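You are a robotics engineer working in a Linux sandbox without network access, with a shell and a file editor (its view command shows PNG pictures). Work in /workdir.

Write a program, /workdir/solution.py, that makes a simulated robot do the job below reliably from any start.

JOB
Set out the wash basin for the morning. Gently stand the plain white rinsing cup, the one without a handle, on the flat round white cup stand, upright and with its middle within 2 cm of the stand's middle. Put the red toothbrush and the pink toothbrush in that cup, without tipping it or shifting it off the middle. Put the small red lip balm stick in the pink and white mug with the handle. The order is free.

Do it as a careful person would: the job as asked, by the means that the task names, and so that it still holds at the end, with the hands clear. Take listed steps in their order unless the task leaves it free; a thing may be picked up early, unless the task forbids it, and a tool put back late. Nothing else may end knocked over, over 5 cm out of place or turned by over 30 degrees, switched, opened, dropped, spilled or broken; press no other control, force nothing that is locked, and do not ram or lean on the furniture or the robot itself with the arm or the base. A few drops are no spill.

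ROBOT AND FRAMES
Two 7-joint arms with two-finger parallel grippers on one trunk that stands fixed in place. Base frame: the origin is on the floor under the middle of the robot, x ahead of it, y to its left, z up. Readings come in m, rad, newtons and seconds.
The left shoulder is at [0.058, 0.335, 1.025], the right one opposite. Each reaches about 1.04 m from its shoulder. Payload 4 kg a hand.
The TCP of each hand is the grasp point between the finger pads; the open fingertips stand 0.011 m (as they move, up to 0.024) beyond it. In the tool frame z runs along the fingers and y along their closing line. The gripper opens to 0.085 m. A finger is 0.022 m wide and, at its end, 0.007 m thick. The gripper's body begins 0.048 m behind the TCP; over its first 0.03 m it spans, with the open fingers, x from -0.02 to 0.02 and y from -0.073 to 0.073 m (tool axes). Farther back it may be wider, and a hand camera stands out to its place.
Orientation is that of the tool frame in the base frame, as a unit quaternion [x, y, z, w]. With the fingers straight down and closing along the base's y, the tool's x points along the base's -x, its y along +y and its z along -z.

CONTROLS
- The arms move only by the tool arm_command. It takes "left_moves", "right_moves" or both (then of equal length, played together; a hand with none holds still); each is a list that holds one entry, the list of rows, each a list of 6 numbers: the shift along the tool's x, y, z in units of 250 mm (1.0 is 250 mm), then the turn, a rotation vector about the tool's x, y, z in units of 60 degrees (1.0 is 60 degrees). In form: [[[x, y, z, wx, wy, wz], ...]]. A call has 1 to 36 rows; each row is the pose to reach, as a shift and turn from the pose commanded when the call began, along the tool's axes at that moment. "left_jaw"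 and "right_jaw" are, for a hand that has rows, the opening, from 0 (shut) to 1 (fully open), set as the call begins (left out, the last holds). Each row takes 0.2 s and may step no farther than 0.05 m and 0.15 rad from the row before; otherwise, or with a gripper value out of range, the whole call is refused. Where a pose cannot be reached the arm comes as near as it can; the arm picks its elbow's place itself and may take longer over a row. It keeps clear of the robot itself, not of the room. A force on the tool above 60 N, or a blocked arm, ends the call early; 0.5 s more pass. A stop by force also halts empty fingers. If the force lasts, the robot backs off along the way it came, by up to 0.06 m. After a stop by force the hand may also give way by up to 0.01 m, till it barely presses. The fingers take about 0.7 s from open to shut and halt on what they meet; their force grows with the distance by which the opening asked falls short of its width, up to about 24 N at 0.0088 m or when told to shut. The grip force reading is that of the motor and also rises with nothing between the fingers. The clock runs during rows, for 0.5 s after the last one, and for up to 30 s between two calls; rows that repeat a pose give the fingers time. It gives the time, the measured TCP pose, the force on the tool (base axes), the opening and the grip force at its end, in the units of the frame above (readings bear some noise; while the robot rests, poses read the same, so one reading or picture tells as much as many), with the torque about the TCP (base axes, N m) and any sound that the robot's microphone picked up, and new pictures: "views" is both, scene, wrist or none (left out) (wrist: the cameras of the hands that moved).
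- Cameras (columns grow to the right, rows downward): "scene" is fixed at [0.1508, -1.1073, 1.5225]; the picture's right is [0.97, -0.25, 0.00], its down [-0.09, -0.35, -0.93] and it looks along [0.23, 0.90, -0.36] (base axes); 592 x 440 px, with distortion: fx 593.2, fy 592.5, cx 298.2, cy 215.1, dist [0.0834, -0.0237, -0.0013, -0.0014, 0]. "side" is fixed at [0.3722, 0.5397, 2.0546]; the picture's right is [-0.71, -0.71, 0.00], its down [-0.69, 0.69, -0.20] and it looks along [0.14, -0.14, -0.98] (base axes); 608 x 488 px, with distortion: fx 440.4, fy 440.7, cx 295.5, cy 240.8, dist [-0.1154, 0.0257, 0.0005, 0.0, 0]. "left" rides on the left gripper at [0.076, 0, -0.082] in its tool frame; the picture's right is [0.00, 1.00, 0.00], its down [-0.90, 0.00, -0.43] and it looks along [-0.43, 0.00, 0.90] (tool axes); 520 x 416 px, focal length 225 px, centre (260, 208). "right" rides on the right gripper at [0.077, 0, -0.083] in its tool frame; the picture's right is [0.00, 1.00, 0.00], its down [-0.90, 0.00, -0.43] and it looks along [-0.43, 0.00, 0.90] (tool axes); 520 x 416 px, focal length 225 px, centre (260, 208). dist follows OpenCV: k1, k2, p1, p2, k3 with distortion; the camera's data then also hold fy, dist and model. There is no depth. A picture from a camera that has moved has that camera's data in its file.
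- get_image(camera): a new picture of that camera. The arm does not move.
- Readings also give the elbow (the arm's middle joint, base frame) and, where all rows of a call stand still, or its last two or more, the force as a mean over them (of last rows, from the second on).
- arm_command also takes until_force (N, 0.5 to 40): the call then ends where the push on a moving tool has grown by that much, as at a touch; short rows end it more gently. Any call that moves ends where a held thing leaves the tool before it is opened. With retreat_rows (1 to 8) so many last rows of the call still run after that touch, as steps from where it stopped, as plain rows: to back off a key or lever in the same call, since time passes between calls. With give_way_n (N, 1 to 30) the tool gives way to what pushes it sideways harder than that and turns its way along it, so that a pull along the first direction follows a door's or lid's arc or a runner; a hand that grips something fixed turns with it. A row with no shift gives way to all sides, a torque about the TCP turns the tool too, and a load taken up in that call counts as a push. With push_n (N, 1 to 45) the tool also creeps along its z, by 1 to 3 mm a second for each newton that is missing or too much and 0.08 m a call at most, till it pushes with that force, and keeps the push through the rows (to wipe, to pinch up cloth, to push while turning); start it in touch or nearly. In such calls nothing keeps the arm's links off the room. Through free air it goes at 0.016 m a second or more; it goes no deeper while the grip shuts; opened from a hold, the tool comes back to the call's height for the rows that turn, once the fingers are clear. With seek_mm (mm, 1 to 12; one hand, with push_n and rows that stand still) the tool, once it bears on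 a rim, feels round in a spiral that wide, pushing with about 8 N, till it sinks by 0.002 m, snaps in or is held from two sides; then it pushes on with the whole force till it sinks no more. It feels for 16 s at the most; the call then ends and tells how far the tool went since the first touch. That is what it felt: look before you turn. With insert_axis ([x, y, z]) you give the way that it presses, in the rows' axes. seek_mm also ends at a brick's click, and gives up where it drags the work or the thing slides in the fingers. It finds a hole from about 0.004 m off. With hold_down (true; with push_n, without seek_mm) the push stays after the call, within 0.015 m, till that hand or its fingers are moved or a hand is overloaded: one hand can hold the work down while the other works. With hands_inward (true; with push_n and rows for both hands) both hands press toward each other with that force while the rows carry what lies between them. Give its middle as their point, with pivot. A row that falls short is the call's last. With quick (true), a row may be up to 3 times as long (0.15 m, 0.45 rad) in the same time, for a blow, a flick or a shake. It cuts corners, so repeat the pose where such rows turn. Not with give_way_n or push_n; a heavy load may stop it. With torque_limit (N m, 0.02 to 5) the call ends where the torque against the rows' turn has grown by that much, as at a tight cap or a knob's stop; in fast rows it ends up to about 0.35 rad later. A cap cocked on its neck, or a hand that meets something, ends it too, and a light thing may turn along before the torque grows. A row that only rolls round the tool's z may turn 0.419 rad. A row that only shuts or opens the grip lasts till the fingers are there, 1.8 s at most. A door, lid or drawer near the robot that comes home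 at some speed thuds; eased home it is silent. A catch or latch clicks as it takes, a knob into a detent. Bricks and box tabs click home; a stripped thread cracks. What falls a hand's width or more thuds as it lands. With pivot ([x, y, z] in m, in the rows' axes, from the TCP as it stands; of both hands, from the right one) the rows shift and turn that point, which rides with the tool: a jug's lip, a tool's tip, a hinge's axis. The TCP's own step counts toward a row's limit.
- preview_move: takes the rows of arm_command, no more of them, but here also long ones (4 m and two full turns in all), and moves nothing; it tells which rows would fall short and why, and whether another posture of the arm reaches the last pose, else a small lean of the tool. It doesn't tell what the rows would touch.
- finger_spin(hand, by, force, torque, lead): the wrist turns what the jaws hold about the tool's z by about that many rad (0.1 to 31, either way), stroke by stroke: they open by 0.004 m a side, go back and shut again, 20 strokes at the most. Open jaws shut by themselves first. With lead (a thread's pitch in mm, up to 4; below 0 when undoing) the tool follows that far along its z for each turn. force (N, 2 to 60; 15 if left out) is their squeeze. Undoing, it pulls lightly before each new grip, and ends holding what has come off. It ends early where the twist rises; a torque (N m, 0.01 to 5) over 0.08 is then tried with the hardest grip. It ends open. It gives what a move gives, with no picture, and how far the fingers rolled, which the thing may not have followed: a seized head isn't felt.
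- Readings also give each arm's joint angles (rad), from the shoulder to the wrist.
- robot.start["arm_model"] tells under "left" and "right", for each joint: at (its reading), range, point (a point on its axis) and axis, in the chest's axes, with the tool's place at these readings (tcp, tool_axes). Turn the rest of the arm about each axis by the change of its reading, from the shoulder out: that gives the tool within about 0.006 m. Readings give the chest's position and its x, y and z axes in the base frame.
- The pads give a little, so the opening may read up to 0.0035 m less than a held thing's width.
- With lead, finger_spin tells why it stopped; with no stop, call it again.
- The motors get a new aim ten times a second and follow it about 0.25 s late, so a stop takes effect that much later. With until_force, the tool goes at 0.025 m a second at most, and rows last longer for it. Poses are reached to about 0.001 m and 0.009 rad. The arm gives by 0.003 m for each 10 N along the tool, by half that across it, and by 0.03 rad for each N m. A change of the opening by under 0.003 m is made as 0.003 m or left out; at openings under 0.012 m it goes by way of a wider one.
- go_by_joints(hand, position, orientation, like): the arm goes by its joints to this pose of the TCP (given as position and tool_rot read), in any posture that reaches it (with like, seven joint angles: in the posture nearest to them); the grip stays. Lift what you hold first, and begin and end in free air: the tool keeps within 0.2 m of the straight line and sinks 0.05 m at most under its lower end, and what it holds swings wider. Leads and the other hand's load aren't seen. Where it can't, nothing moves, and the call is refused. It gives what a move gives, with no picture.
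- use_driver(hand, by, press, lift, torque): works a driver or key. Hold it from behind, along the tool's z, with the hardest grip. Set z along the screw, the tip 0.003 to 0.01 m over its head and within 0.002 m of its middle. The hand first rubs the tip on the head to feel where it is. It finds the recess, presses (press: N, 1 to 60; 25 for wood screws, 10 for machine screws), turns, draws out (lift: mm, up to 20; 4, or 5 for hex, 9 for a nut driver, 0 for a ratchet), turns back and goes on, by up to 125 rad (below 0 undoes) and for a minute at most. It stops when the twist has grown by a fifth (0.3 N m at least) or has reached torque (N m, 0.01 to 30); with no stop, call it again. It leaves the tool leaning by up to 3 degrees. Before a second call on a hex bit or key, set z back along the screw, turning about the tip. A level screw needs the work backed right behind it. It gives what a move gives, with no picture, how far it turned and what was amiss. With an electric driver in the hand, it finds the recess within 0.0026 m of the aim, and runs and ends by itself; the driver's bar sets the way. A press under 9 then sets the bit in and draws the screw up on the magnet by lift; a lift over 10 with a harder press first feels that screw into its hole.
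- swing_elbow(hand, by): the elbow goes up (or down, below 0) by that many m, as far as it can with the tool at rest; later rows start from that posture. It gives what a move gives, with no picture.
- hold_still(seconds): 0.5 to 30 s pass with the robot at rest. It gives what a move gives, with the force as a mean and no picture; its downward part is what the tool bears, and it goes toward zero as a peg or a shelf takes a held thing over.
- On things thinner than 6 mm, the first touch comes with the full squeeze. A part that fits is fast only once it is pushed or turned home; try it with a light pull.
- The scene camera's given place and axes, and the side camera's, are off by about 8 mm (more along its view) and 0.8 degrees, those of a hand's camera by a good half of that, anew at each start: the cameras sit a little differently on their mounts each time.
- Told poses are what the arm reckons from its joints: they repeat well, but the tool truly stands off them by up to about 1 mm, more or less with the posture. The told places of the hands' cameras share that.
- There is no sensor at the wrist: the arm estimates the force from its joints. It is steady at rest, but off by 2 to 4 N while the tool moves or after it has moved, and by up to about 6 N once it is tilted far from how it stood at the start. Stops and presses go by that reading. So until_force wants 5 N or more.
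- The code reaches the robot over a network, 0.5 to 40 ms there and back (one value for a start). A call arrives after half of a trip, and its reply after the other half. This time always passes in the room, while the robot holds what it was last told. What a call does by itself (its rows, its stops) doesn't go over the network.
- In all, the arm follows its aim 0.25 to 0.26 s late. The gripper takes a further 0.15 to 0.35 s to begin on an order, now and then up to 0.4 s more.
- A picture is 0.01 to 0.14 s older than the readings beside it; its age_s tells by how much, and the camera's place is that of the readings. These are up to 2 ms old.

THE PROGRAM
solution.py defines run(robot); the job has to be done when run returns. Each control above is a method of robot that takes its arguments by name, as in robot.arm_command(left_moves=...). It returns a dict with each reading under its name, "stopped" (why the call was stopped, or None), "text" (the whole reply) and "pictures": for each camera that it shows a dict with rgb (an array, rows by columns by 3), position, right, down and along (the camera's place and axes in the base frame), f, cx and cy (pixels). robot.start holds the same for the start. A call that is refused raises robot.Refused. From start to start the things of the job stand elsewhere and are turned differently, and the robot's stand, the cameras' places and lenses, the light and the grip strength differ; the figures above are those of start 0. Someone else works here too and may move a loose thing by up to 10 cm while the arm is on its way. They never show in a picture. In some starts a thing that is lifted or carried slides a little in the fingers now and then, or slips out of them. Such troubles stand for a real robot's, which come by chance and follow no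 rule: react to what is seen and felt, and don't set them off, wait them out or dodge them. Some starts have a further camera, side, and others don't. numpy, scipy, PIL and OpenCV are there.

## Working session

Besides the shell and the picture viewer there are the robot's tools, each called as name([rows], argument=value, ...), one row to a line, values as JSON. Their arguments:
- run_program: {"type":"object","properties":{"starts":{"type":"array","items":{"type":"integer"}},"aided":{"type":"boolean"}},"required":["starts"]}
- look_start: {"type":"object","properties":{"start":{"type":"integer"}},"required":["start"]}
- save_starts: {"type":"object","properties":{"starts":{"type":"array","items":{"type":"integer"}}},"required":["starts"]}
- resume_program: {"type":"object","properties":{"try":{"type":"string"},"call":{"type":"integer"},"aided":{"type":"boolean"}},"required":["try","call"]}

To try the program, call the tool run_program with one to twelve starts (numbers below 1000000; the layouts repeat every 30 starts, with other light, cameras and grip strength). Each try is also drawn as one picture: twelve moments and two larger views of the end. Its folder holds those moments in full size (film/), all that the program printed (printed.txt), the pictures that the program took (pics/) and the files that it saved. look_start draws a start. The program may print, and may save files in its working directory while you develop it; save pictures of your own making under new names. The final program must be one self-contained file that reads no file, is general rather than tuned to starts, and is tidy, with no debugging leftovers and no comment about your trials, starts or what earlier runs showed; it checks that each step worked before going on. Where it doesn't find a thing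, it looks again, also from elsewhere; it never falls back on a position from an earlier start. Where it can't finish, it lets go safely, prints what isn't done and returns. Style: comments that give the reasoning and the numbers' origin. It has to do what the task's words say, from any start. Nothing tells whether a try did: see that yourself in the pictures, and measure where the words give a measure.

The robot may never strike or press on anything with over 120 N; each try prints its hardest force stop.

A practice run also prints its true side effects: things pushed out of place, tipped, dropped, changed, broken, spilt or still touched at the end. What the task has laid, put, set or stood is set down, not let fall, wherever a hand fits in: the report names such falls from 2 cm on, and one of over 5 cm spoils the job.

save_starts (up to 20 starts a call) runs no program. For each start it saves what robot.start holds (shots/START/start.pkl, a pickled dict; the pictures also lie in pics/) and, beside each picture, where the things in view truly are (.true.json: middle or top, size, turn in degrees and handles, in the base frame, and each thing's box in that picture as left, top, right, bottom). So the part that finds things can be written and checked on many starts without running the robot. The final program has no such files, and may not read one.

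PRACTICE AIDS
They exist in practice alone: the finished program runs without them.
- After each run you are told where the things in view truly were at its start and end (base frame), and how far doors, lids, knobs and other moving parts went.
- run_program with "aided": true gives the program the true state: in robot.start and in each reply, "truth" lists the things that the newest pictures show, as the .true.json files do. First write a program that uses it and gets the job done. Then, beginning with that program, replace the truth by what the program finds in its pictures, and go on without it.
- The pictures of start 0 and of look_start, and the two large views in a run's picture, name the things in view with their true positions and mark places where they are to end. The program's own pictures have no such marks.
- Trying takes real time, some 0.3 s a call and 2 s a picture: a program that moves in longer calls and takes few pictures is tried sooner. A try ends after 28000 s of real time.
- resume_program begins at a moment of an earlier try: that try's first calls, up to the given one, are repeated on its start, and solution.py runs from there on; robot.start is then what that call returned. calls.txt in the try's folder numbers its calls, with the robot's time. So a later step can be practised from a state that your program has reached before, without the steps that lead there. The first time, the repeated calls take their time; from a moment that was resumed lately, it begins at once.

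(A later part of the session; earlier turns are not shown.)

```bash
cd /workdir && sed -n 420,900p solution.py
```

```text
class Hand:
    """One arm with its gripper, commanded in the basin frame."""

    FREE, LADEN, NEAR, TOUCHING = 0.035, 0.018, 0.008, 0.0015      # metres a row of 0.2 s

    def __init__(self, body, name):
        self.body, self.name = body, name
        self.chain = Chain(body.robot.start, name)
        self.swivel = 0.0       # where the elbow is to be kept, see Chain.posture
        self.load = None        # the thing in hand, in the tool's axes

    def read(self, what):
        return np.array(self.body.readings[f'{self.name}_{what}'], float)

    @property
    def pose(self):
        return self.body.base @ make_pose(self.read('position'), Rotation.from_quat(self.read('tool_rot')).as_matrix())

    @property
    def opening(self):
        return float(np.clip(self.read('grip_width'), 0, FULL_OPENING))

    @property
    def shoulder(self):
        return carry(self.body.base, self.chain.points[1:2])[0]

    def balls(self):
        balls = hand_balls(self.opening)
        return np.vstack([balls, self.load.balls()]) if self.load else balls

    def in_base(self, poses):
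        return np.linalg.inv(self.body.base) @ poses

    def links(self, angles):
        """The tool's pose, and points along upper arm and forearm."""
        tool, points, _ = self.chain.forward(angles)
        shoulder, elbow, wrist = (points[..., joint, :] for joint in (1, 3, 5))
        line = np.concatenate([np.linspace(shoulder, elbow, 5, axis=-2)[..., 2:, :],
                               np.linspace(elbow, wrist, 5, axis=-2)[..., 1:, :]], axis=-2)
        return self.body.base @ tool, carry(self.body.base, line)

    def shapes(self):
        tool, line = self.links(self.read('joint angles'))
        corners = [self.shoulder, line[2], line[-1], tool[:3, 3]]
        return [rod(a, b, 0.08) for a, b in zip(corners, corners[1:])]

    def strain(self, poses):
        """A cost, in metres, for tool poses that the arm reaches badly or not at all."""
        angles, span = self.chain.posture(self.in_base(poses), self.swivel)
        short = np.maximum(span - 0.72, 0) + 0.3 * np.maximum(0.2 - self.chain.room(angles), 0)     # 0.735 m stretched
        crowding = np.maximum(0.03 - clearance(self.links(angles)[1], LINK_RADIUS, ROOM), 0)
        return 2 * short + crowding + 0.01 * np.maximum(1 - np.abs(angles[..., 5]) / 0.4, 0)     # a straight wrist may flip

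    def steps(self, goals, step, start=None):
        """Poses a row apart that lead through the goals; a row turns by 0.14 rad at most."""
        poses = [self.pose if start is None else start]
        for goal in goals:
            change = np.linalg.inv(poses[-1]) @ goal
            count = max(np.linalg.norm(change[:3, 3]) / step, np.linalg.norm(turn_of(change[:3, :3])) / min(6 * step, 0.14))
            poses.extend(between(poses[-1], goal, np.linspace(0, 1, int(count) + 2)[1:]))
        return np.array(poses[1:])

    def move(self, goals, step, opening=None, **options):
        """Goes straight through the goals. Tells why it stopped early, or None."""
        poses = self.steps(goals, step)
        for first in range(0, len(poses), 34):
            change = np.linalg.inv(self.pose) @ poses[first:first + 34]
            rows = np.c_[change[:, :3, 3] / 0.25, turn_of(change[:, :3, :3]) / np.radians(60)].tolist()
            if first + 34 >= len(poses):
                rows += 2 * rows[-1:]       # the arm follows 0.25 s late; let it come to rest
            arguments = {f'{self.name}_moves': [rows], **options}
            if opening is not None:
                arguments[f'{self.name}_jaw'] = float(np.clip(opening / FULL_OPENING, 0, 1))
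            stopped = self.body.call('arm_command', **arguments)['stopped']
            if stopped:
                return stopped
        return None

    def move_joints(self, postures):
        """Goes through postures so close together that the robot has no choice of the way."""
        for like in postures:
            tool = self.chain.forward(like)[0]
            try:
                reply = self.body.call('go_by_joints', hand=self.name, position=tool[:3, 3].tolist(), like=like.tolist(),
                                       orientation=Rotation.from_matrix(tool[:3, :3]).as_quat().tolist())
            except self.body.robot.Refused as refusal:
                return str(refusal)
            if reply['stopped'] or np.abs(self.read('joint angles') - like).max() > 0.4:
                return reply['stopped'] or 'the arm took another posture'
        return None

    def grip(self, opening):
        """Sets the opening with the arm at rest; the fingers may take 1.5 s in all."""
        self.body.call('arm_command', **{f'{self.name}_moves': [[[0.0] * 6] * 6],
                                         f'{self.name}_jaw': float(np.clip(opening / FULL_OPENING, 0, 1))})

    def detours(self, goal, balls, shapes, margin):
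        """Lists of poses that end at the goal: the straight way, then ways by two via poses, best first."""
        yield [goal]
        chance, count = np.random.default_rng(0), 150
        offsets = chance.normal(size=(count, 1, 3)) + 0.5 * chance.normal(size=(count, 2, 3))
        thirds = between(self.pose, goal, [1 / 3, 2 / 3])
        vias = shifted(thirds, offsets * np.linspace(0, 0.15, count)[:, None, None])
        corners = np.concatenate([np.tile(self.pose, (count, 1, 1, 1)), vias, np.tile(goal, (count, 1, 1, 1))], axis=1)
        ways = between(corners[:, :-1], corners[:, 1:], np.linspace(0, 1, 8)[1:]).reshape(count, -1, 4, 4)
        lacking = np.maximum(margin - clearance(carry(ways, balls[:, :3]), balls[:, 3], shapes), 0)
        lengths = np.linalg.norm(np.diff(corners[..., :3, 3], axis=1), axis=-1).sum(1)
        order = np.argsort(lengths + 30 * (lacking.mean(1) + lacking.max(1)))
        for choice in [*order[:24], *order[24::6]]:     # going by its joints, the arm may need a wide one
            yield list(corners[choice, 1:])

    def travel(self, goal, shapes, onward):
        """Goes round the shapes to the goal, fit to go on through the onward poses. Tells why not, or None.

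        By rows the tool goes straight, but the posture drifts. So rows serve while the joints stay
        off their stops and the elbow near its place; else the arm goes by its joints, which sets it right.
        """
        chain, now, balls, laden = self.chain, self.read('joint angles'), self.balls(), self.load is not None
        margin = 0.01 if laden else 0.03        # a load is kept low, so that it wouldn't fall far
        end = chain.solve(self.in_base(goal), chain.posture(self.in_base(goal), self.swivel)[0])
        if end is None:
            return 'out of reach'

        def gap(postures):
            tools, line = self.links(postures)
            return min(clearance(carry(tools, balls[:, :3]), balls[:, 3], shapes).min(),
                       clearance(line, LINK_RADIUS, shapes).min())

        def by_rows(corners):
            way = chain.follow(self.in_base(self.steps(corners, 0.015)), now)
            if way is None or chain.room(way).min() < min(0.1, chain.room(now) - 0.01):
                return -np.inf
            rest = chain.follow(self.in_base(self.steps([goal, *onward], 0.015, goal)), way[-1])
            if rest is None or chain.room(rest).min() < 0.15 or clearance(self.links(rest)[1], LINK_RADIUS, shapes).min() < 0.01:
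                return -np.inf
            return gap(way) if laden or np.abs(way[-1] - end)[[0, 2]].max() < 0.8 else -np.inf

        if gap(end[None]) < -0.003:
            return 'no room there'
        enough, plans = min(margin, gap(np.array([now, end]))) - 0.002, []
        for number, corners in enumerate(self.detours(goal, balls, shapes, margin)):
            plans.append((by_rows(corners), corners, None))
            if plans[-1][0] < enough and (not laden or number > 10):
                # Every other detour has the elbow up, where it is clear of everything.
                vias = chain.posture(self.in_base(np.array(corners)), self.swivel * (number % 2))[0][:-1]
                stations = np.clip([now, *vias, end], *(chain.stops + (0.03, -0.03)).T)
                plans.append((gap(joint_steps(stations, 0.04)), None, joint_steps(stations, 0.7)))
            if plans[-1][0] >= enough:
                break
        least, corners, postures = max(plans, key=lambda plan: plan[0])
        if least < min(0.002, enough):
            return 'no clear way'
        if corners is None:
            return self.move_joints(postures) or self.move([goal], self.LADEN)
        return self.move(corners, self.LADEN if laden else self.FREE)


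def joint_steps(stations, step):
    """Postures on the straight lines between these, no joint turning by more than the step."""
    return np.vstack([np.linspace(a, b, int(np.abs(b - a).max() / step) + 2)[1:] for a, b in zip(stations, stations[1:])])


# ---------------------------------------------------------------- pictures
# Things are found by fitting their outlines to the pictures. An outline is an array (..., n, 2, 3)
# of short strokes, each from its first point to its second with the brighter side on its left.

def sample(image, pixels):
    """The picture's values between its pixels; zero outside it."""
    flat = np.clip(pixels, -9, 9999).astype(np.float32).reshape(-1, 2)
    padded = np.pad(flat, ((0, 1024 - len(flat) % 1024), (0, 0))).reshape(-1, 1024, 2)    # remap wants a picture
    values = cv2.remap(image, padded, None, cv2.INTER_LINEAR)
    return values.reshape(-1, *image.shape[2:])[:len(flat)].reshape(pixels.shape[:-1] + image.shape[2:])


class View:
    """A picture, and the pose of its camera (x right, y down, z along the view)."""

    def __init__(self, picture, pose):
        self.pose, self.focus, self.centre = pose, picture['f'], np.array([picture['cx'], picture['cy']]) - 0.5
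        self.rgb = picture['rgb'].astype(np.float32)
        # Ratios of brightness don't depend on the light. Blue is taken because the floor, the
        # trim and the red things all lack it, and so stand out against the white basin.
        self.light = np.log(self.rgb[..., 2] + 12)
        self.clear = np.ones(self.light.shape, np.float32)      # 0 where something known is in the way
        self.slopes = {}

    def project(self, points):
        local = (points - self.pose[:3, 3]) @ self.pose[:3, :3]
        return local[..., :2] / np.maximum(local[..., 2:], 1e-4) * self.focus + self.centre

    def rays(self, pixels):
        return unit(np.c_[pixels - self.centre, np.full(len(pixels), self.focus)]) @ self.pose[:3, :3].T

    def tinted(self, kind):
        """The same view with the kind's colour for brightness, from 0 to 1."""
        # The room is grey on the whole, which gives the white balance. Against green, red plastic
        # then has 0.7 to 1.5 more red (as a logarithm), pink 0.3 to 0.5 more red and 0.15 more blue.
        rgb = cv2.GaussianBlur(self.rgb, (0, 0), 0.6)
        red, green, blue = np.log(rgb * 120 / np.median(rgb[rgb.max(-1) > 40], axis=0) + 20).transpose(2, 0, 1)
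        redder, bluer = red - green, blue - green
        if kind in (RED, BALM):
            tint = (redder - 0.42) / 0.3
        else:
            tint = (np.minimum(redder, 4 * bluer - 0.6 * redder) - 0.08) / 0.28 * (ndimage.maximum_filter(redder, 5) < 0.9)
        view = copy.copy(self)
        view.light, view.slopes = np.clip(tint, 0, 1).astype(np.float32), {}
        return view

    def cover_gripper(self, centres, radii):
        """Marks what lies behind the gripper, given as balls, as unseen."""
        depths = (centres - self.pose[:3, 3]) @ self.pose[:3, 2]
        for pixel, radius, depth in zip(self.project(centres), radii, depths):
            if depth > radius + 0.02:
                cv2.circle(self.clear, pixel.round().astype(int).tolist(), int(self.focus * radius / depth) + 3, 0, -1)
        black = (self.rgb.max(-1) < 40) & (ndimage.distance_transform_edt(self.clear) < 30)     # between the balls
        self.clear[ndimage.distance_transform_edt(~black) < 4] = 0

    def area(self, points):
        """1 within the points' outline in the picture, else 0."""
        hull = cv2.convexHull(np.clip(self.project(points), -999, 1999).round().astype(np.int32))
        return cv2.fillConvexPoly(np.zeros_like(self.clear), hull, 1)

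    def without(self, thing):
        """The same view with a thing that has been found marked as unseen."""
        kind, view = thing.kind, copy.copy(self)
        ends = [thing.ring(0, kind.foot_radius + 0.002)[0], thing.ring(kind.length, kind.top_radius + 0.002)[0]]
        view.clear = self.clear * (1 - self.area(np.vstack(ends)))
        return view

    def slope(self, pixels, blur):
        """The rise in brightness, scaled so that a sharp edge gives its height at any blur."""
        if blur not in self.slopes:
            rises = [ndimage.gaussian_filter(self.light, blur, order) for order in ((0, 1), (1, 0))]
            self.slopes[blur] = np.dstack(rises) * np.float32(2.5 * np.hypot(blur, 1))
        return sample(self.slopes[blur], pixels)

    def strokes(self, outline):
        """Each stroke's middle in the picture, and the direction to its brighter side."""
        ends = self.project(outline)
        along = unit(ends[..., 1, :] - ends[..., 0, :])
        return ends.mean(-2), np.stack([along[..., 1], -along[..., 0]], -1)

    def support(self, outline, blur, either_way=False):
        """For each stroke how well an edge bears it out, from -1 to 1, and whether it is in view."""
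        pixels, normals = self.strokes(outline)
        slope, seen = self.slope(pixels, blur), sample(self.clear, pixels)
        across = np.sum(slope * normals, axis=-1)
        askew = np.abs(slope[..., 0] * normals[..., 1] - slope[..., 1] * normals[..., 0])
        return seen * ((np.abs(across) - askew) if either_way else (across - 0.5 * askew)) / (np.hypot(across, askew) + 0.06), seen      # grain makes about 0.02

    def snap(self, pixels, normals, reach):
        """How far along each normal the strongest edge lies, within so many pixels, and a weight for it."""
        offsets = np.arange(-reach, reach + 0.1, 0.2)
        line = pixels[:, None] + offsets[:, None] * normals[:, None]
        rise = np.sum(self.slope(line, 0.8) * normals[:, None], axis=-1) * sample(self.clear, line)
        best, height = rise.argmax(1), np.maximum(rise.max(1), 0)
        return offsets[best], height / (height + 0.06) * (best > 0) * (best < len(offsets) - 1)


def strokes_along(points, count=1):
    """The outline of a line through points (..., n, 3), with so many strokes from each to the next."""
    points = np.asarray(points, float)
    cuts = np.linspace(points[..., :-1, :], points[..., 1:, :], count + 1, axis=-2)
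    return np.stack([cuts[..., :-1, :], cuts[..., 1:, :]], axis=-2).reshape(points.shape[:-2] + (-1, 2, 3))


def circle(middle, axis, radius, count):
    """The outline of a bright disc seen from along its axis; of a dark one for a radius below zero."""
    spokes = level(np.linspace(0, 360, count + 1) * np.sign(np.mean(radius))) @ np.swapaxes(turn_between(UP, axis), -1, -2)
    return strokes_along(np.asarray(middle)[..., None, :] + radius * spokes)


def carry_outline(pose, outline):
    return carry(pose, outline.reshape(-1, 3)).reshape(pose.shape[:-2] + outline.shape)


def evidence(outline_of, guesses, views, blur, either_way=False):
    """For each guess the support summed over its strokes, and the number of strokes in view."""
    parts = [sum(np.sum(view.support(outline_of(part, view), blur, either_way), axis=-1) for view in views)
             for part in np.array_split(guesses, len(guesses) // 2000 + 1)]
    return np.concatenate(parts, axis=1)


def refine(outline_of, guess, spread, views, reaches):
    """Draws an outline to the edges near it; the spread tells how far each number may be off."""
    count, change = len(guess), np.zeros(len(guess))        # in units of the spread
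    for reach in reaches:
        trials, found = guess + spread * (change + np.eye(count + 1, count, -1) / 100), []
        for view in views:
            pixels, normals = view.strokes(outline_of(trials, view))
            effects = 100 * np.sum((pixels[1:] - pixels[0]) * normals[0], axis=-1)
            found.append([*effects, *view.snap(pixels[0], normals[0], reach)])
        *effects, offsets, weights = np.hstack(found)
        effects, step = np.where(weights > 0, effects, 0), np.zeros(count)
        for _ in range(6):      # least squares, with ever less weight on edges that don't agree
            trust = effects * weights ** 2 / (1 + (3 * (offsets - step @ effects) / reach) ** 2)
            step = np.linalg.solve(trust @ effects.T + np.eye(count), trust @ offsets - change)
        change += step
    return guess + spread * change


def best_fit(outline_of, guesses, spread, views, blur, either_way=False):
    """Refines the most promising guesses. Gives the best, and its mean support from -1 to 1."""
    promise, fits = evidence(outline_of, guesses, views, blur, either_way)[0], []
    for _ in range(4):
        guess = guesses[np.argmax(promise)]
        promise[np.all(np.abs(guesses - guess) < spread, axis=1)] = -np.inf
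        fits.append(refine(outline_of, guess, spread, views, (2 * blur, 2 * blur, blur + 1, 2)))
    support, seen = evidence(outline_of, np.array(fits), views, 0.8)
    best = np.argmax(support)
    return fits[best], support[best] / max(seen[best], 30)


# ---------------------------------------------------------------- the hand camera's mount

# The mount as the robot tells it, in the tool's axes; truly it is off by up to 10 mm and 0.7 degrees.
TOLD_MOUNT = make_pose((0.077, 0, -0.0833), turn((0, -0.4450, 0)) @ turn((0, 0, np.pi / 2)))

# Straight edges of the open gripper's right half, dark against the room; in mm, triangulated in its own pictures.
GRIPPER_EDGES = np.array([
    [(8.2, 44.7, 10.1), (8.3, 50.3, 10.3)], [(-8.3, 44.1, 12.4), (6.5, 44.0, 12.0)],         # fingertip
    [(-13.1, 44.0, -26.3), (-13.3, 44.2, 1.3)], [(6.1, 56.8, -1.2), (6.1, 56.9, -20.5)],     # pad, finger's back
    [(5.4, 63.0, -31.2), (5.5, 67.9, -33.1)], [(11.1, 75.4, -39.6), (10.8, 74.4, -50.5)],    # links
    [(7.9, 9.9, -48.5), (8.1, 16.0, -48.6)], [(8.6, 1.0, -50.8), (8.5, 8.2, -48.8)],         # palm plate
    [(29.5, 18.1, -62.4), (24.0, 21.3, -59.2)]]) / 1000                                      # palm


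def mount_error(picture):
    """How the camera truly sits against its told pose, from where its own open gripper shows."""
    view = View(picture, np.eye(4))
    edges = strokes_along(np.concatenate([GRIPPER_EDGES, GRIPPER_EDGES[:, ::-1] * (1, -1, 1)]), 6)

    def error(values):
        return make_pose(values[..., :3], turn(values[..., 3:]))

    def outline_of(values, view):
        return carry_outline(np.linalg.inv(TOLD_MOUNT @ error(values)), edges.reshape(-1, 2, 3))
    shifts = np.arange(-0.016, 0.017, 0.002)
    guesses = np.column_stack(combinations(shifts, shifts, shifts, 0, 0, 0))
    return error(best_fit(outline_of, guesses, np.repeat([0.004, 0.006], 3), [view], 3)[0])


# ---------------------------------------------------------------- finding the basin

def on_splashback(y, up):
    """Points on the splashback, so far up its slope."""
    return np.stack(np.broadcast_arrays(0.25 + 0.5 * np.array(up), y, COUNTER + 0.866 * np.array(up)), -1)


def basin_outline():
    """The basin's own edges and marks, measured in hand camera pictures laid over each other."""
    across, leaning = np.linspace(0.5, -0.4, 10), (-0.866, 0, 0.5)
    stain = [(0.07, 0.07), (0.07, -0.023), (0.016, -0.088), (-0.057, 0.004), (-0.014, 0.07), (0.07, 0.07)]
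    return np.concatenate([
        strokes_along(np.c_[front_edge(across) - 0.001, across + 0.001, np.full(10, 0.787)], 3),
        strokes_along([(0.24, 0.499, COUNTER), (-0.11, 0.499, COUNTER)], 10),               # left edge
        strokes_along([(-0.07, -0.489, 0.793), (0.2, -0.489, 0.793)], 10),                  # seam with the wall
        strokes_along(on_splashback((-0.48, 0.48), 0.189), 16),                             # top of the splashback
        strokes_along(on_splashback((-0.37, -0.317, -0.317), (0.169, 0.169, 0.1)), 4),      # label
        circle((0.292, 0.365, 0.884), leaning, -0.02, 6),                                   # hooks
        circle((0.292, 0.263, 0.884), leaning, -0.02, 6),
        circle((0.104, -0.004, 0.657), UP, 0.0195, 6),                                      # plug
        strokes_along(np.c_[stain, np.full(6, BOWL_FLOOR)], 3)])


def flat_pose(values):
    """The pose for x, y and a turn about z."""
    return make_pose(values * (1, 1, 0), turn(values * UP))


def basin_outline_of(values, view):
    return carry_outline(flat_pose(values), basin_outline())


def locate_basin(views):
    """The basin's pose in the frame of the views, anywhere within the arms' reach, and its support."""
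    guesses = np.column_stack(combinations(np.arange(0.4, 1, 0.03), np.arange(-0.7, 0.7, 0.03), np.radians(np.arange(-75, 76, 5))))
    likely = guesses[np.argsort(-evidence(basin_outline_of, guesses, views, 8)[0])[:40]]
    nearby = np.column_stack(combinations(*np.outer((0.01, 0.01, 0.025), (-1, 0, 1))))
    values, support = best_fit(basin_outline_of, (likely[:, None] + nearby).reshape(-1, 3), np.array([0.025, 0.025, 0.06]), views, 3)
    return flat_pose(values), support


# ---------------------------------------------------------------- finding the things

def thing_outline(kind, lying):
    """In axes with the origin at the thing's top, z along it and x towards the camera."""
    radius, length = kind.top_radius, kind.length

    def sides(*stations, count):
        right = np.array([(0, half_width, -depth) for depth, half_width in stations])
        return np.concatenate([strokes_along(right[::-1], count), strokes_along(right * (1, -1, 1), count)])

    def across(x, depth, half_width, count):        # bright above; below, for a half width under zero
        return strokes_along([(x, -half_width, -depth), (x, half_width, -depth)], count)
    if kind in BRUSHES:
        # Bristles and thumb rest are white, and the handle is mostly hidden unless the brush lies.
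        top = [across(-0.002, 0.001, -0.003, 5), sides((0.035, 0.0022), (0.09, 0.004), count=12)]
        handle = [sides((length - 0.045, 0.005), (length - 0.003, 0.0035), count=9), across(0, length, 0.003, 5)]
        return np.concatenate(top + handle if lying else top)
    rim = circle((0, 0, 0), UP, radius, 20 if kind is BALM else 36)
    if kind is BALM:
        # The white cap is 22 mm long; the red body is dark in blue light.
        body = [sides((0, radius), (0.02, radius), count=3), across(radius, 0.022, 0.005, 6),
                sides((0.024, -radius), (length, -radius), count=6)]
        return np.concatenate(body if lying else body + [rim, across(radius, length, -0.005, 4)])
    if kind is STAND:
        return rim
    inside = circle((0, 0, 0), UP, 0.003 - radius, 36)      # the shade within shows behind the rim's near half
    return np.concatenate([rim, inside[inside[:, :, 0].sum(1) > 0]])


def outline_maker(kind, lying=False):
    """The outline for values that hold the middle of the thing's top and its axis."""
    strokes = thing_outline(kind, lying)

    def outline_of(values, view):
        top, axis = values[..., :3], unit(values[..., 3:])
        right = unit(np.cross(axis, view.pose[:3, 3] - top))
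        return carry_outline(make_pose(top, np.stack([np.cross(right, axis), right, axis], -1)), strokes)
    return outline_of


def fit_thing(kind, views, tops, axes, spread):
    """The thing at or near one of these guesses, and its support."""
    views = [view.tinted(kind) if kind in BRUSHES else view for view in views]
    guesses = np.concatenate(np.broadcast_arrays(tops, axes), axis=-1)
    outline_of = outline_maker(kind, lying=np.abs(guesses[:, 5]).max() < 0.5)
    values, support = best_fit(outline_of, guesses, np.array(spread), views, 2, either_way=kind in (CUP, MUG))
    axis = unit(values[3:])
    return Thing(kind, values[:3] - kind.length * axis, axis), support


LOOSE = (0.015, 0.015, 0.015, 0.4, 0.4, 0.4)        # for several views
LYING = (0.015, 0.015, 0.003, 0.4, 0.4, 0.03)       # what lies rests on the surface
SLIDING = (0.012, 0.012, 1e-5, 1e-4, 1e-4, 1e-4)    # one view tells height and tilt poorly, so they are kept


def level_grid(reach, step):
    offsets = np.column_stack(combinations(*[np.arange(-reach, reach + step / 2, step)] * 2, 0))
    return offsets[np.linalg.norm(offsets, axis=1) <= reach]


def coloured_points(kind, views, around):
    """Points over the basin that have the kind's colour in every view that shows them, and in two at least."""
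    views, points = [view.tinted(kind) for view in views], []
    for view in views:
        pixels = np.argwhere(view.light * view.clear > 0.6)[:, ::-1]
        rays = view.rays(pixels[::len(pixels) // 400 + 1])
        points.append(view.pose[:3, 3] + (np.arange(0.08, 0.65, 0.002)[:, None, None] * rays).reshape(-1, 3))
    points = np.vstack(points)
    height, most = points[:, 2] - surface_height(points), np.where(bowl_share(points) < 0.9, 0.025, 0.23)     # in the bowl all lies
    points = points[on_basin(points, -0.08) & (height > -0.01) & (height < most)]
    # From the ends of the counter the fingers hide most of the bowl.
    points = points[(np.linalg.norm((points - around)[:, :2], axis=1) < 0.3) & (points[:, 2] > around[2] - 0.1)]
    seen, coloured = np.sum([sample(np.dstack([view.clear, view.light * view.clear]), view.project(points)) > 0.5
                             for view in views], axis=0).T
    return points[(coloured >= 2) & (coloured >= 0.7 * seen)]


def search(kind, views, around):
    """The thing in any likely pose within 0.3 m of a place, and its support."""
    tops, axes = np.zeros((2, 0, 3))
    if kind not in BRUSHES:
        tops = around + level_grid(0.3, 0.004)
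        tops = tops[on_basin(tops)]
        tops[:, 2] = surface_height(tops) + kind.length + 0.006 * (kind is CUP)     # between counter and stand
        axes = np.tile(UP, (len(tops), 1))
    points = coloured_points(kind, views, around) if kind in (RED, PINK, BALM) else []
    if len(points) > 10:
        chance = np.random.default_rng(0)
        first, second = points[chance.integers(len(points), size=(2, 5000))]
        along = unit(chance.normal(size=first.shape) if kind is BALM else first - second)
        ends = first + 0.04 * along * (kind is BALM)        # the balm is red only below its cap
        head_up = along[:, 2] > -0.6
        tops, axes = np.vstack([tops, ends[head_up]]), np.vstack([axes, along[head_up]])
    if not len(tops):
        return None, 0.0
    thing, support = fit_thing(kind, views, tops, axes, LOOSE)
    # The line of a thin thing is found more easily than its ends, or which end is which.
    if thing.lies and len(points):
```

```bash
cd /workdir && sed -n 900,1200p solution.py
```

```text
    if thing.lies and len(points):
        slide, sense = combinations(np.linspace(-0.4, 1.4, 150) * kind.length, (1, -1))
        axes = np.outer(sense, level(heading_of(thing.axis)))
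        tops = thing.middle + slide[:, None] * axes
        tops[:, 2] = surface_height(tops - kind.length / 2 * axes) + kind.top_radius
        return fit_thing(kind, views, tops, axes, LYING)
    if kind in BRUSHES:
        return fit_thing(kind, views, thing.at(kind.length + np.arange(-0.06, 0.061, 0.002)), thing.axis, LOOSE)
    return thing, support


def find_again(thing, views):
    """The thing within 15 mm of where it was, and its support."""
    return fit_thing(thing.kind, views, thing.top + level_grid(0.015, 0.002), thing.axis, SLIDING)


def settled(thing, views, stand):
    """A thing that is nearly upright on what bears it is quite so, which fixes its place better."""
    kind, rest = thing.kind, surface_height(thing.foot)
    if kind in BRUSHES:
        rest = thing.top[2] - kind.length       # a holder's floor can't be seen
    elif kind is CUP and stand and np.linalg.norm((thing.foot - stand.foot)[:2]) < STAND.top_radius:
        rest = stand.top[2]
    upright = thing.tilt < 30 if kind in (STAND, MUG, BALM) else thing.upright      # a low thing's tilt shows poorly
    if not upright or abs(thing.foot[2] - rest) > 0.018:
        return thing
    return find_again(Thing(kind, np.r_[thing.top[:2], rest], UP), views)[0]


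def rim_support(vessel, view):
    """The best support for what is in view of a vessel's rim, within 6 mm of its place; 1 if none is."""
    guesses = np.concatenate(np.broadcast_arrays(vessel.top + level_grid(0.006, 0.001), vessel.axis), axis=-1)
    support, seen = evidence(outline_maker(vessel.kind), guesses, [view], 0.8)
    return np.max(support / np.maximum(seen, 4)) if np.median(seen) > 4 else 1.0


def as_it_hangs(brush, view):
    """The brush in hand, swung about its neck so that its foot is the lowest of its colour in the view."""
    pixels = np.argwhere(ndimage.binary_opening(view.tinted(brush.kind).light * view.clear > 0.35, np.ones((2, 2))))
    palm = np.argwhere(view.clear)[-1, 0] - 4       # a foot below this row of the picture is hidden
    if not len(pixels) or min(pixels[-1, 0], view.project(brush.foot)[1]) > palm:
        return brush
    lowest = pixels[pixels[:, 0] > pixels[-1, 0] - 4, ::-1].mean(0, keepdims=True)
    eye, ray, handle = view.pose[:3, 3], view.rays(lowest)[0], brush.kind.length - NECK
    axis = unit(brush.at(handle) - eye - ray * ((brush.foot - eye) @ ray))
    return Thing(brush.kind, brush.at(handle) - handle * axis, axis)


def red_within(mug, views):
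    """The most red pixels that a view shows through the mug's mouth; the mug itself is white inside."""
    mouth = mug.ring(MUG.length, MUG.top_radius - 0.005)[0]
    return max(np.sum(view.area(mouth) * view.clear * view.tinted(BALM).light > 0.3) for view in views)


# The mean support from which a thing counts as found. White on white has faint edges, and pink is
# a weak tint, so those need less than the red things and the stand, which has its shadow round it.
SURE = {CUP: 0.25, MUG: 0.25, STAND: 0.4, RED: 0.5, PINK: 0.36, BALM: 0.4}


def find_things(kinds, views, around):
    """Those of the kinds that the views show. Each may hide a part of the ones after it."""
    found = {}
    for kind in kinds:
        if kind is BALM and MUG in found and red_within(found[MUG][0], views) > 12:
            return {MUG: settled(*found[MUG], None), BALM: Thing(BALM, found[MUG][0].at(MUG.floor), UP)}
        thing, support = search(kind, views, around)
        if support > SURE[kind]:
            found[kind] = thing, views
            views = views if kind is MUG else [view.without(thing) for view in views]
    stand = settled(*found[STAND], None) if STAND in found else None
    return {kind: settled(*sighting, stand) for kind, sighting in found.items()}


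class Eyes:
    """Takes the hand cameras' pictures and places them in the basin frame."""

    def __init__(self, body, hands):
        pictures = body.robot.start['pictures']
        self.body = body
        self.errors = {hand: mount_error(pictures[hand.name]) for hand in hands}
        self.first_views = [self.view(hand, pictures[hand.name]) for hand in hands]

    def view(self, hand, picture):
        axes = Rotation.from_matrix(np.array([picture[name] for name in ('right', 'down', 'along')]).T).as_matrix()
        view = View(picture, self.body.base @ make_pose(picture['position'], axes) @ self.errors[hand])
        balls = hand.balls()
        view.cover_gripper(carry(hand.pose, balls[:, :3]), balls[:, 3])
        return view

    def look(self, hand):
        return self.view(hand, self.body.robot.get_image(camera=hand.name)['pictures'][hand.name])

    def look_through(self, hand):
        """A view of only what shows between the fingers."""
        view, half = self.look(hand), hand.opening / 2 + 0.0005
        slots = [[(x, y, z) for y in (-half, half) for z in (-0.045, 0.03)] for x in (-0.011, 0.011)]
        view.clear = np.prod([view.area(carry(hand.pose, slot)) for slot in slots], axis=0)
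        return view

    def set_basin(self, pose, views):
        """Makes this pose the origin from now on, for the first views and these too."""
        self.body.base = np.linalg.inv(pose) @ self.body.base
        for view in self.first_views + views:
            view.pose = np.linalg.inv(pose) @ view.pose

    def align(self, views):
        """Fits the basin anew with nearer views added, as the fingers must pass close by what stands on it.

        A small turn of the camera about the fingers hardly shows in mount_error, so it is fitted along.
        """
        tcp = np.linalg.inv(TOLD_MOUNT)[:3, 3]

        def outline_of(values, view):
            turned = view.pose @ make_pose(tcp, turn(values[..., 3:])) @ make_pose(-tcp)
            return carry_outline(view.pose @ np.linalg.inv(turned) @ flat_pose(values[..., :3]), basin_outline())
        guesses, spread = np.pad(level_grid(0.024, 0.004), ((0, 0), (0, 3))), np.array([0.01, 0.01, 0.02, 0.008, 0.008, 0.002])
        self.set_basin(flat_pose(best_fit(outline_of, guesses, spread, self.first_views + views, 3)[0][:3]), views)


# ---------------------------------------------------------------- choosing grasps and places

STANDOFF = 0.09         # from here the hand camera sees all of a thing, clear of the fingers
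ENOUGH = 0.014          # more clearance than this is worth nothing to a plan
HOVER = 0.01            # for a thin thing that lies, the fingertips feel their way down from this height


def least_gap(poses, balls, shapes):
    """The least clearance over each row of poses (n, m, 4, 4)."""
    return clearance(carry(poses, balls[:, :3]), balls[:, 3], shapes).min(1)


def way_in(poses):
    """Poses along the last stretch to a grasp, or the first stretch away from a place."""
    return between(poses, backed(poses, STANDOFF), np.linspace(0, 1, 7))


def merit(hand, gaps, ways):
    """Clearance up to what is enough, less the arm's strain and any needless sideways approach."""
    ahead = unit((ways[:, 0, :3, 3] - hand.shoulder) * (1, 1, 0))
    askew = np.abs(np.sum(ahead * ways[:, 0, :3, 1], axis=-1))
    return np.minimum(gaps, ENOUGH) - hand.strain(ways).max(1) - 0.001 * askew


def across_axis(thing, below, pitches):
    """Tool poses from all round that point at a thing's axis, so far below its top. The first pitch costs least."""
    heading, pitch = combinations(np.arange(-180, 180, 5), pitches)
    poses = make_pose(thing.at(thing.kind.length - below), turn_between(UP, thing.axis) @ aim(heading, pitch))
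    return poses, 0.00005 * np.abs(pitch - pitches[0])


def grasp_options(thing):
    """Tool poses that take a thing across its axis, a cost for each, and the openings to come with."""
    kind = thing.kind
    if kind is CUP:
        # Round the body just under the rim: the cup widens upward, so it hangs safely there.
        below, depth, pitches, openings = 0.022, 0.0, (45, 35, 55, 25), (FULL_OPENING,)
    elif kind is BALM:
        # By the cap and with the fingertips, so that they can follow it into the mug; from much
        # steeper the camera would see the cap alone.
        below, depth, pitches, openings = 0.009, 0.013, (35, 28, 42, 50), (0.05, 0.034)
    else:
        # Near the fingertips, which then stay short of a brush behind it, and over the cup's rim.
        below, depth, pitches, openings = NECK, 0.014, (28, 20, 38, 48), (0.04, 0.024)
    if thing.lies and kind is not CUP:
        return fallen_grasp_options(thing, max(below, 0.012))
    poses, cost = across_axis(thing, below, pitches)
    return backed(poses, depth), cost, openings


def fallen_grasp_options(thing, below):
    """The same for a thin thing that lies: with the fingertips, by its top or else by its other end."""
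    by_top, by_foot = (across_axis(end, below, (30, 15, 45, 0, -15)) for end in (thing, thing.end_for_end()))
    poses = shifted(backed(np.concatenate([by_top[0], by_foot[0]]), fingertip(0)), HOVER * UP)
    cost = np.concatenate([by_top[1], by_foot[1] + 0.006])
    # With the jaws aslant one finger meets the counter first; from 25 degrees on the other would miss the thing.
    slant = np.abs(poses[:, 2, 1]) / np.sin(np.radians(25))
    keep = (slant < 1) & (poses[:, 2, 2] < 0)
    return poses[keep], (cost + 0.005 * slant)[keep], (2 * thing.kind.top_radius + 0.014,)


def lift_for(kind):
    """Cup: over the 12 mm stand. Brush: out of its 45 mm holder. Balm: just off the counter."""
    return UP * {CUP: 0.026, BALM: 0.015}.get(kind, 0.068)


def release_opening(hand):
    """Little room is needed, and little is there beside the balm in the mug."""
    return {CUP: FULL_OPENING, BALM: 0.027}.get(hand.load.kind, hand.opening + 0.014)


def place_options(load, target, crowded):
    """Tool poses with the load over its target, and with it as it is let go, a few millimetres off the floor at most."""
    spin, side = combinations(np.arange(0, 360, 10), 0 if load.kind is CUP else np.arange(0, 360, 15))
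    way, depth = level(side), target.kind.length - target.kind.floor
    if load.kind is CUP:
        entry, foot, lean = target.top + 0.014 * UP, target.top, 0
    elif load.kind is BALM:
        # Upright, unless it was taken so squarely that the fingers must slope more to clear the rim.
        # Leaning, it stands on its foot's edge, and off the middle so that it stays within the rim.
        lean = max(30 + np.degrees(np.arcsin(load.axis[2])), 0)
        leaning = np.sin(np.radians(lean)) * (BALM.foot_radius * UP - 0.4 * depth * way)
        entry, foot = target.top + 0.02 * UP, target.top - (depth - 0.002) * UP + leaning
    elif crowded:
        # The second brush goes down by the wall, beside the first.
        entry, foot, lean = target.top + 0.025 * UP + 0.018 * way, target.top - (depth - 0.004) * UP + 0.014 * way, 5
    else:
        # The first leans across the cup much as it will lie by itself, which leaves room on both sides.
        entry, foot, lean = target.top + 0.025 * UP, target.top - (depth - 0.004) * UP - 0.010 * way, 20
    upright = turn(np.radians(spin)[:, None] * UP) @ turn_between(load.axis, UP)
    half, whole = (turn(np.radians(share * lean) * np.cross(UP, way)) @ upright for share in (0.5, 1))
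    return make_pose(entry - half @ load.foot, half), make_pose(foot - whole @ load.foot, whole)


# ---------------------------------------------------------------- the job

@dataclass(frozen=True)
class Spot:
    """A part of the basin to look at, and the way the fingers point at it (degrees)."""
    middle: tuple
    heading: float
    pitch: float
    distance: float


RIGHT_END = Spot((0.03, -0.36, 0.86), -52, 35, 0.24)
LEFT_END = Spot((0.07, 0.37, 0.82), 28, 35, 0.28)
BOWL = Spot((0.0, 0.0, 0.72), 0, 55, 0.32)

TARGETS = {CUP: STAND, RED: CUP, PINK: CUP, BALM: MUG}      # the cup is moved while it is still empty
ERRANDS = ((RED, PINK, CUP, STAND), (MUG, BALM))            # things that are looked for together
MOST_TRIES = 6
EMPTY = 0.004       # a smaller opening holds nothing: the thinnest thing has 10 mm, and the pads give by 3.5


def errand_of(kind):
    return next(errand for errand in ERRANDS if kind in errand)


class Job:
    def __init__(self, robot):
        self.body = Body(robot)
        self.hands = [Hand(self.body, name) for name in ('left', 'right')]
        self.eyes = Eyes(self.body, self.hands)
        self.things = {}            # where each kind was seen last
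        self.lost = set()           # kinds that were looked for everywhere in vain
        self.tries = Counter()

    # -------- moving about

    def shapes(self, kind=None):
        """All that is in the way, but for this kind and what it holds."""
        taken = self.things.get(kind)
        return ROOM + [thing.shape() for thing in self.things.values()
                       if thing is not taken and not (taken and kind.floor and taken.holds(thing))]

    def travel(self, hand, goal, onward=()):
        shapes = self.shapes(hand.load.kind if hand.load else None)
        shapes += [shape for other in self.hands if other is not hand for shape in other.shapes()]
        shapes.append(rod(*carry(self.body.base, [(0, 0, 0), (0, 0, 1.2)]), 0.1))      # the robot's trunk
        self.check(hand, hand.travel(goal, shapes, onward))

    def check(self, hand, stopped):
        """Raises if a move ended early, or if the fingers have shut on nothing."""
        if hand.load and hand.opening < EMPTY:
            raise Setback(f'the {hand.load.kind.name} is not in the hand')
        if stopped:
            raise Setback(stopped)

    def park(self, hand):
        """Puts the hand before its own shoulder, out of the other arm's way."""
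        ahead, aside, _ = hand.read('position')
        if ahead > 0.55 or aside / hand.chain.points[1, 1] < 0.9:
            hand.swivel = 0.0
            self.travel(hand, self.body.base @ make_pose(hand.chain.points[1] + (0.38, 0, 0.11), aim(0, 90)))

    def turn_to(self, place):
        """Gives the hand that is nearer to this place, with the other out of its way.

        With the elbow up, the forearm slopes much as the fingers must, and the wrist goes through
        its straight pose, where it flips. So for the far end the elbow is swung out over the bowl.
        """
        hand, other = sorted(self.hands, key=lambda hand: np.linalg.norm(hand.shoulder - place))
        self.park(other)
        hand.swivel = np.radians(50) * np.sign(hand.shoulder[1]) * (place[1] * hand.shoulder[1] < -0.03)
        return hand

    # -------- looking

    def find_basin(self):
        """Sets the basin frame. Where the first pictures don't show it, the hands roll in place to look round."""
        for roll in (0.8, -1.6, 0):
            pose, support = locate_basin(self.eyes.first_views)
            if support > 0.3:       # the gripper and the things on the counter hide much of the outline
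                return self.eyes.set_basin(pose, [])
            for hand in self.hands if roll else ():
                hand.move([hand.pose @ make_pose((0, 0, 0), turn(roll * UP))], Hand.FREE)
                self.eyes.first_views.append(self.eyes.look(hand))
        raise Setback('the basin is not to be seen')

    def view_pose(self, hand, spot, swing):
        """A clear pose from which the fingers point at the spot, about as asked but swung to one side."""
```

```bash
cd /workdir && sed -n 1200,1432p solution.py
```

```text
        """A clear pose from which the fingers point at the spot, about as asked but swung to one side."""
        aside, down, back = combinations(np.arange(-30, 31, 10), np.arange(-20, 21, 10), (0, 0.04, -0.04))
        poses = backed(make_pose(spot.middle, aim(spot.heading + swing + aside, spot.pitch + down)), (spot.distance + back)[:, None])
        gaps = least_gap(poses[:, None], np.vstack([hand_balls(FULL_OPENING), hand.balls()]), self.shapes())
        worth = (np.minimum(gaps, 0.035) + 10 * np.minimum(gaps - 0.02, 0) - hand.strain(poses)
                 - 0.0002 * np.abs(aside) - 0.00015 * np.abs(down) - 0.05 * np.abs(back))
        return poses[np.argmax(worth)]

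    def survey(self, hand, spot):
        """Views of a spot from three sides, 25 degrees apart."""
        views = []
        for swing in (25, -25, 0):
            with suppress(Setback):
                self.travel(hand, self.view_pose(hand, spot, swing))
                if not hand.load and hand.opening < FULL_OPENING - 0.004:
                    hand.grip(FULL_OPENING)
            views.append(self.eyes.look(hand))
        return views

    def spots(self, kinds):
        """Where to look, in turn: the errand's end of the counter, again from higher up, then the bowl."""
        home = LEFT_END if MUG in kinds else RIGHT_END
        spots = [home, replace(home, pitch=home.pitch + 20), BOWL]
        if MUG in kinds and MUG in self.things:     # at this pitch the camera sees into the mug
            spots.insert(0, replace(home, middle=self.things[MUG].middle, heading=50, pitch=45, distance=0.22))
        return spots

    def locate(self, kinds, hand=None):
        """Brings these kinds up to date, looking at one spot after the other till all are found."""
        found = {}
        for spot in self.spots(kinds):
            views = self.survey(hand or self.turn_to(spot.middle), spot)
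            if not self.things:
                self.eyes.align(views)
            found = {**find_things(kinds, views, np.array(spot.middle)), **found}
            self.things.update(found)
            if set(kinds) <= set(found) | self.lost:
                break
        for kind in set(kinds) - set(found):
            self.things.pop(kind, None)
            self.lost.add(kind)

    def look_again(self, hand, kind):
        """How far the thing is from where it was thought to be; None if it isn't within 11 mm of there."""
        thing = self.things[kind]
        seen, support = find_again(thing, [self.eyes.look(hand)])
        shift = seen.foot - thing.foot
        if support < SURE[kind] / 2 or np.linalg.norm(shift) > 0.011:
            return None
        if kind in BRUSHES:     # one view places a thin line well only sideways
            shift = hand.pose[:3, 1] * (shift @ hand.pose[:3, 1])
        self.things[kind] = thing.moved(make_pose(shift))
        return shift

    # -------- taking and placing

    def plan_grasp(self, hand, thing):
        poses, cost, openings = grasp_options(thing)
        keep = hand.strain(poses) < 0.04
        poses, cost, plans = poses[keep], cost[keep], []
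        if not keep.any():
            raise Setback(f'the {thing.kind.name} is out of reach')
        ways = np.concatenate([way_in(poses), between(poses, shifted(poses, 0.06 * UP), [0.3, 0.6, 1])], axis=1)
        others = ROOM + [other.shape() for other in self.things.values() if other is not thing]
        shut = hand_balls(2 * thing.kind.top_radius)
        for rank, opening in enumerate(openings):
            balls = hand_balls(opening)
            gaps = np.minimum(least_gap(ways, balls, others), least_gap(ways[:, :1], shut, others))
            gaps[least_gap(ways[:, :7], balls, [thing.shape()]) < 0.002] = -1
            if MUG in self.things:      # its handle stands out by 25 mm, on whichever side
                handle = rod(self.things[MUG].foot, self.things[MUG].at(0.02), MUG.top_radius + 0.025)
                gaps = np.minimum(gaps, np.maximum(least_gap(ways, balls, [handle]), 0.003))
            worth = merit(hand, gaps, ways) - cost - 0.002 * rank
            plans.append((worth.max(), poses[np.argmax(worth)], opening))
        worth, pose, opening = max(plans, key=lambda plan: plan[0])
        if worth < -0.003:
            raise Setback(f'no room to take the {thing.kind.name}')
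        return pose, opening

    def pick(self, hand, kind):
        """Shuts the fingers on the thing, looking twice on the way in, as it may have been moved."""
        grasp, opening = self.plan_grasp(hand, self.things[kind])
        self.travel(hand, backed(grasp, STANDOFF), onward=[grasp, shifted(grasp, lift_for(kind))])
        for distance, next_distance in ((STANDOFF, STANDOFF / 2), (STANDOFF / 2, 0)):
            shift = self.look_again(hand, kind)
            if shift is None:
                hand.move([backed(grasp, STANDOFF)], Hand.LADEN)
                raise Setback(f'the {kind.name} is no longer where it was')
            grasp = shifted(grasp, shift)
            if next_distance:
                hand.move([backed(grasp, next_distance)], Hand.LADEN, opening)
                if abs(hand.opening - opening) > 0.004:
                    hand.grip(opening)
        hand.move([backed(grasp, STANDOFF / 2 - 0.008), grasp], Hand.NEAR, until_force=8)
        if np.linalg.norm((hand.pose - grasp)[:3, 3]) > 0.006:
            hand.move([backed(grasp, STANDOFF)], Hand.NEAR)
            raise Setback(f'something is in the way to the {kind.name}')
        if self.things[kind].lies and kind is not CUP:
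            ground = shifted(grasp, -(HOVER + 2 * kind.top_radius) * UP)
            hand.move([ground], Hand.TOUCHING, until_force=5)
            hand.grip(2 * kind.top_radius + 0.005)      # jaws aslant get lower when they are narrower
            hand.move([ground], Hand.TOUCHING, until_force=5)
        hand.grip(0)
        load = self.things[kind].moved(np.linalg.inv(hand.pose))
        load = load if load.axis[0] > 0 else load.end_for_end()      # the end on the camera's side is carried up
        hand.load = Thing(kind, load.foot * (1, 0, 1), unit(load.axis * (1, 0, 1)))     # the pads centre it

    def plan_place(self, hand):
        load, target = hand.load, self.things[TARGETS[hand.load.kind]]
        within = [thing for kind, thing in self.things.items() if kind in BRUSHES and kind is not load.kind and target.holds(thing)]
        entry, final = place_options(load, target, bool(within))
        keep = (hand.strain(entry) < 0.04) & (hand.strain(final) < 0.04)
        entry, final, shapes = entry[keep], final[keep], self.shapes(load.kind)
        if not keep.any():
            raise Setback(f'the {target.kind.name} is out of reach')
        down, away = between(entry, final, np.linspace(0, 1, 6)), way_in(final)
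        gaps = np.minimum(least_gap(down, hand_balls(hand.opening), shapes), least_gap(away, hand_balls(release_opening(hand)), shapes))
        swing = np.linalg.norm(turn_of(hand.pose[:3, :3].T @ entry[:, :3, :3]), axis=-1)
        worth = merit(hand, gaps, np.concatenate([away, down], axis=1)) - 0.002 * swing
        if load.kind in BRUSHES:
            # Clear of the other brush and of the room, and leaning away from the fingers, so that it falls free of them.
            worth += np.minimum(least_gap(down, load.balls(), ROOM + [thing.shape() for thing in within]), 0.008)
            worth += 0.004 * np.sum(unit(final[:, :3, :3] @ load.axis * (1, 1, 0)) * final[:, :3, 2], axis=-1)
        best = np.argmax(worth)
        return entry[best], final[best]

    def lower(self, hand, final):
        """Brings the load down to a pose, the last 10 mm at 7 mm a second. False if it bore on something high above it."""
        share = 1 - 0.01 / max(np.linalg.norm((final - hand.pose)[:3, 3]), 0.01)
        if not hand.move(between(hand.pose, final, [share]), Hand.NEAR, until_force=6):
            hand.move([shifted(final, -0.002 * UP)], Hand.TOUCHING, until_force=5)
        return (hand.pose - final)[2, 3] < 0.02

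    def deliver(self, hand):
        """Carries the load over its target, looks at both between the fingers, and brings it down."""
        kind, target = hand.load.kind, TARGETS[hand.load.kind]
        sure = target is STAND      # the cup hides it, and would take no harm beside it
        for _ in range(5):
            entry, final = self.plan_place(hand)
            self.travel(hand, entry, onward=[final, backed(final, STANDOFF)])
            view, load, before = self.eyes.look_through(hand), hand.load.moved(hand.pose), self.things[target]
            seen = as_it_hangs(load, view) if kind in BRUSHES else load
            if seen.apart(load) > 0.007:        # more than the picture's error: it has turned in the fingers
                hand.load = seen.moved(np.linalg.inv(hand.pose))
                continue
            if sure or rim_support(before, view.without(load)) > 0.3:       # else the vessel has been moved
                if self.lower(hand, final):
                    return
                self.check(hand, hand.move([entry], Hand.NEAR))
            self.locate([other for other in errand_of(kind) if other is not kind], hand)
            if target not in self.things:
                break
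            sure = self.things[target].apart(before) < 0.015
        raise Setback(f'it could not be brought to the {target.name}')

    def let_go(self, hand):
        self.things[hand.load.kind] = hand.load.moved(hand.pose)
        hand.grip(release_opening(hand))
        hand.load = None
        hand.move([backed(hand.pose, STANDOFF)], Hand.NEAR)

    def put_back(self, hand, taken):
        """Brings the load back to where it was taken or, if there is no way there, straight down."""
        hand.move([shifted(hand.pose, 0.02 * UP)], Hand.NEAR)
        try:
            self.travel(hand, shifted(taken, lift_for(hand.load.kind)))
        except Setback:
            foot = hand.load.moved(hand.pose).foot
            taken = shifted(hand.pose, (surface_height(foot) - foot[2]) * UP)
        self.lower(hand, taken)

    def transfer(self, kind):
        hand = self.turn_to(self.things[TARGETS[kind]].foot)
        self.pick(hand, kind)
        taken = hand.pose
        try:
            self.check(hand, None)
            self.check(hand, hand.move([shifted(taken, lift_for(kind))], Hand.NEAR))
            self.deliver(hand)
        except (Setback, self.body.robot.Refused):
            hand.grip(0)        # a stop may have halted the fingers, so only now does the opening tell
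            if hand.opening > EMPTY:
                self.put_back(hand, taken)
            raise
        finally:
            self.let_go(hand)

    # -------- the whole

    def in_place(self, kind):
        thing, target = self.things.get(kind), self.things.get(TARGETS[kind])
        if not (thing and target):
            return False
        if kind is CUP:     # 20 mm are allowed; the rest is kept for the error of the pictures
            return thing.upright and np.linalg.norm(thing.foot - target.top) < 0.013
        return target.holds(thing)

    def can_try(self, kind):
        target = self.things.get(TARGETS[kind])
        return kind in self.things and target and target.upright and self.tries[kind] < MOST_TRIES

    def see_to(self, errand):
        """Looks and acts in turn till a look shows nothing more to do. Tells whether it did anything."""
        busy = False
        while True:
            self.locate(errand)
            due = [kind for kind in TARGETS if kind in errand and not self.in_place(kind) and self.can_try(kind)]
            if not due:
                return busy
            busy = True
            self.tries[due[0]] += 1
            try:
                self.transfer(due[0])
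            except (Setback, self.body.robot.Refused) as why:
                print(f'Setback with the {due[0].name}: {why}')

    def run(self):
        """Works at the two ends in turn; it ends once one is found in order after work at the other."""
        self.find_basin()
        for number in range(6):
            if not self.see_to(ERRANDS[number % 2]) and number:
                break


def run(robot):
    job = Job(robot)
    try:
        job.run()
    except (Setback, robot.Refused) as why:
        print(f'Stopped: {why}')
    for kind, target in TARGETS.items():
        if not job.in_place(kind):
            print(f'Not done: the {kind.name} is not {"on" if kind is CUP else "in"} the {target.name}.')
```

```bash
cd /workdir && cp solution.py old/solution_before_wrap.py && rm -rf old/src_5 && cp -r src old/src_5 && awk 'length>120 {print FNR": "length": "$0}' solution.py; cat dev/ed.py
```

```text
269: 126:         return 0.02 < height < self.kind.length and np.linalg.norm(offset - height * self.axis) < self.kind.top_radius + slack
471: 124:         return 2 * short + crowding + 0.01 * np.maximum(1 - np.abs(angles[..., 5]) / 0.4, 0)     # a straight wrist may flip
478: 124:             count = max(np.linalg.norm(change[:3, 3]) / step, np.linalg.norm(turn_of(change[:3, :3])) / min(6 * step, 0.14))
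503: 121:                 reply = self.body.call('go_by_joints', hand=self.name, position=tool[:3, 3].tolist(), like=like.tolist(),
553: 129:             if rest is None or chain.room(rest).min() < 0.15 or clearance(self.links(rest)[1], LINK_RADIUS, shapes).min() < 0.01:
579: 122:     return np.vstack([np.linspace(a, b, int(np.abs(b - a).max() / step) + 2)[1:] for a, b in zip(stations, stations[1:])])
623: 123:             tint = (np.minimum(redder, 4 * bluer - 0.6 * redder) - 0.08) / 0.28 * (ndimage.maximum_filter(redder, 5) < 0.9)
668: 161:         return seen * ((np.abs(across) - askew) if either_way else (across - 0.5 * askew)) / (np.hypot(across, askew) + 0.06), seen      # grain makes about 0.02
688: 123:     spokes = level(np.linspace(0, 360, count + 1) * np.sign(np.mean(radius))) @ np.swapaxes(turn_between(UP, axis), -1, -2)
796: 131:     guesses = np.column_stack(combinations(np.arange(0.4, 1, 0.03), np.arange(-0.7, 0.7, 0.03), np.radians(np.arange(-75, 76, 5))))
799: 133:     values, support = best_fit(basin_outline_of, (likely[:, None] + nearby).reshape(-1, 3), np.array([0.025, 0.025, 0.06]), views, 3)
871: 132:     height, most = points[:, 2] - surface_height(points), np.where(bowl_share(points) < 0.9, 0.025, 0.23)     # in the bowl all lies
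1015: 127:         guesses, spread = np.pad(level_grid(0.024, 0.004), ((0, 0), (0, 3))), np.array([0.01, 0.01, 0.02, 0.008, 0.008, 0.002])
1091: 121:     """Tool poses with the load over its target, and with it as it is let go, a few millimetres off the floor at most."""
1202: 133:         poses = backed(make_pose(spot.middle, aim(spot.heading + swing + aside, spot.pitch + down)), (spot.distance + back)[:, None])
1309: 132:         within = [thing for kind, thing in self.things.items() if kind in BRUSHES and kind is not load.kind and target.holds(thing)]
1316: 136:         gaps = np.minimum(least_gap(down, hand_balls(hand.opening), shapes), least_gap(away, hand_balls(release_opening(hand)), shapes))
1320: 121:             # Clear of the other brush and of the room, and leaning away from the fingers, so that it falls free of them.
1327: 123:         """Brings the load down to a pose, the last 10 mm at 7 mm a second. False if it bore on something high above it."""
def sub(f,a,b):
    f='/workdir/src/'+{'a':'a_geom','b':'b_arm','c':'c_see','d':'d_job'}[f]+'.py'
    s=open(f).read(); assert s.count(a)==1,(f,a,s.count(a)); open(f,'w').write(s.replace(a,b))
```

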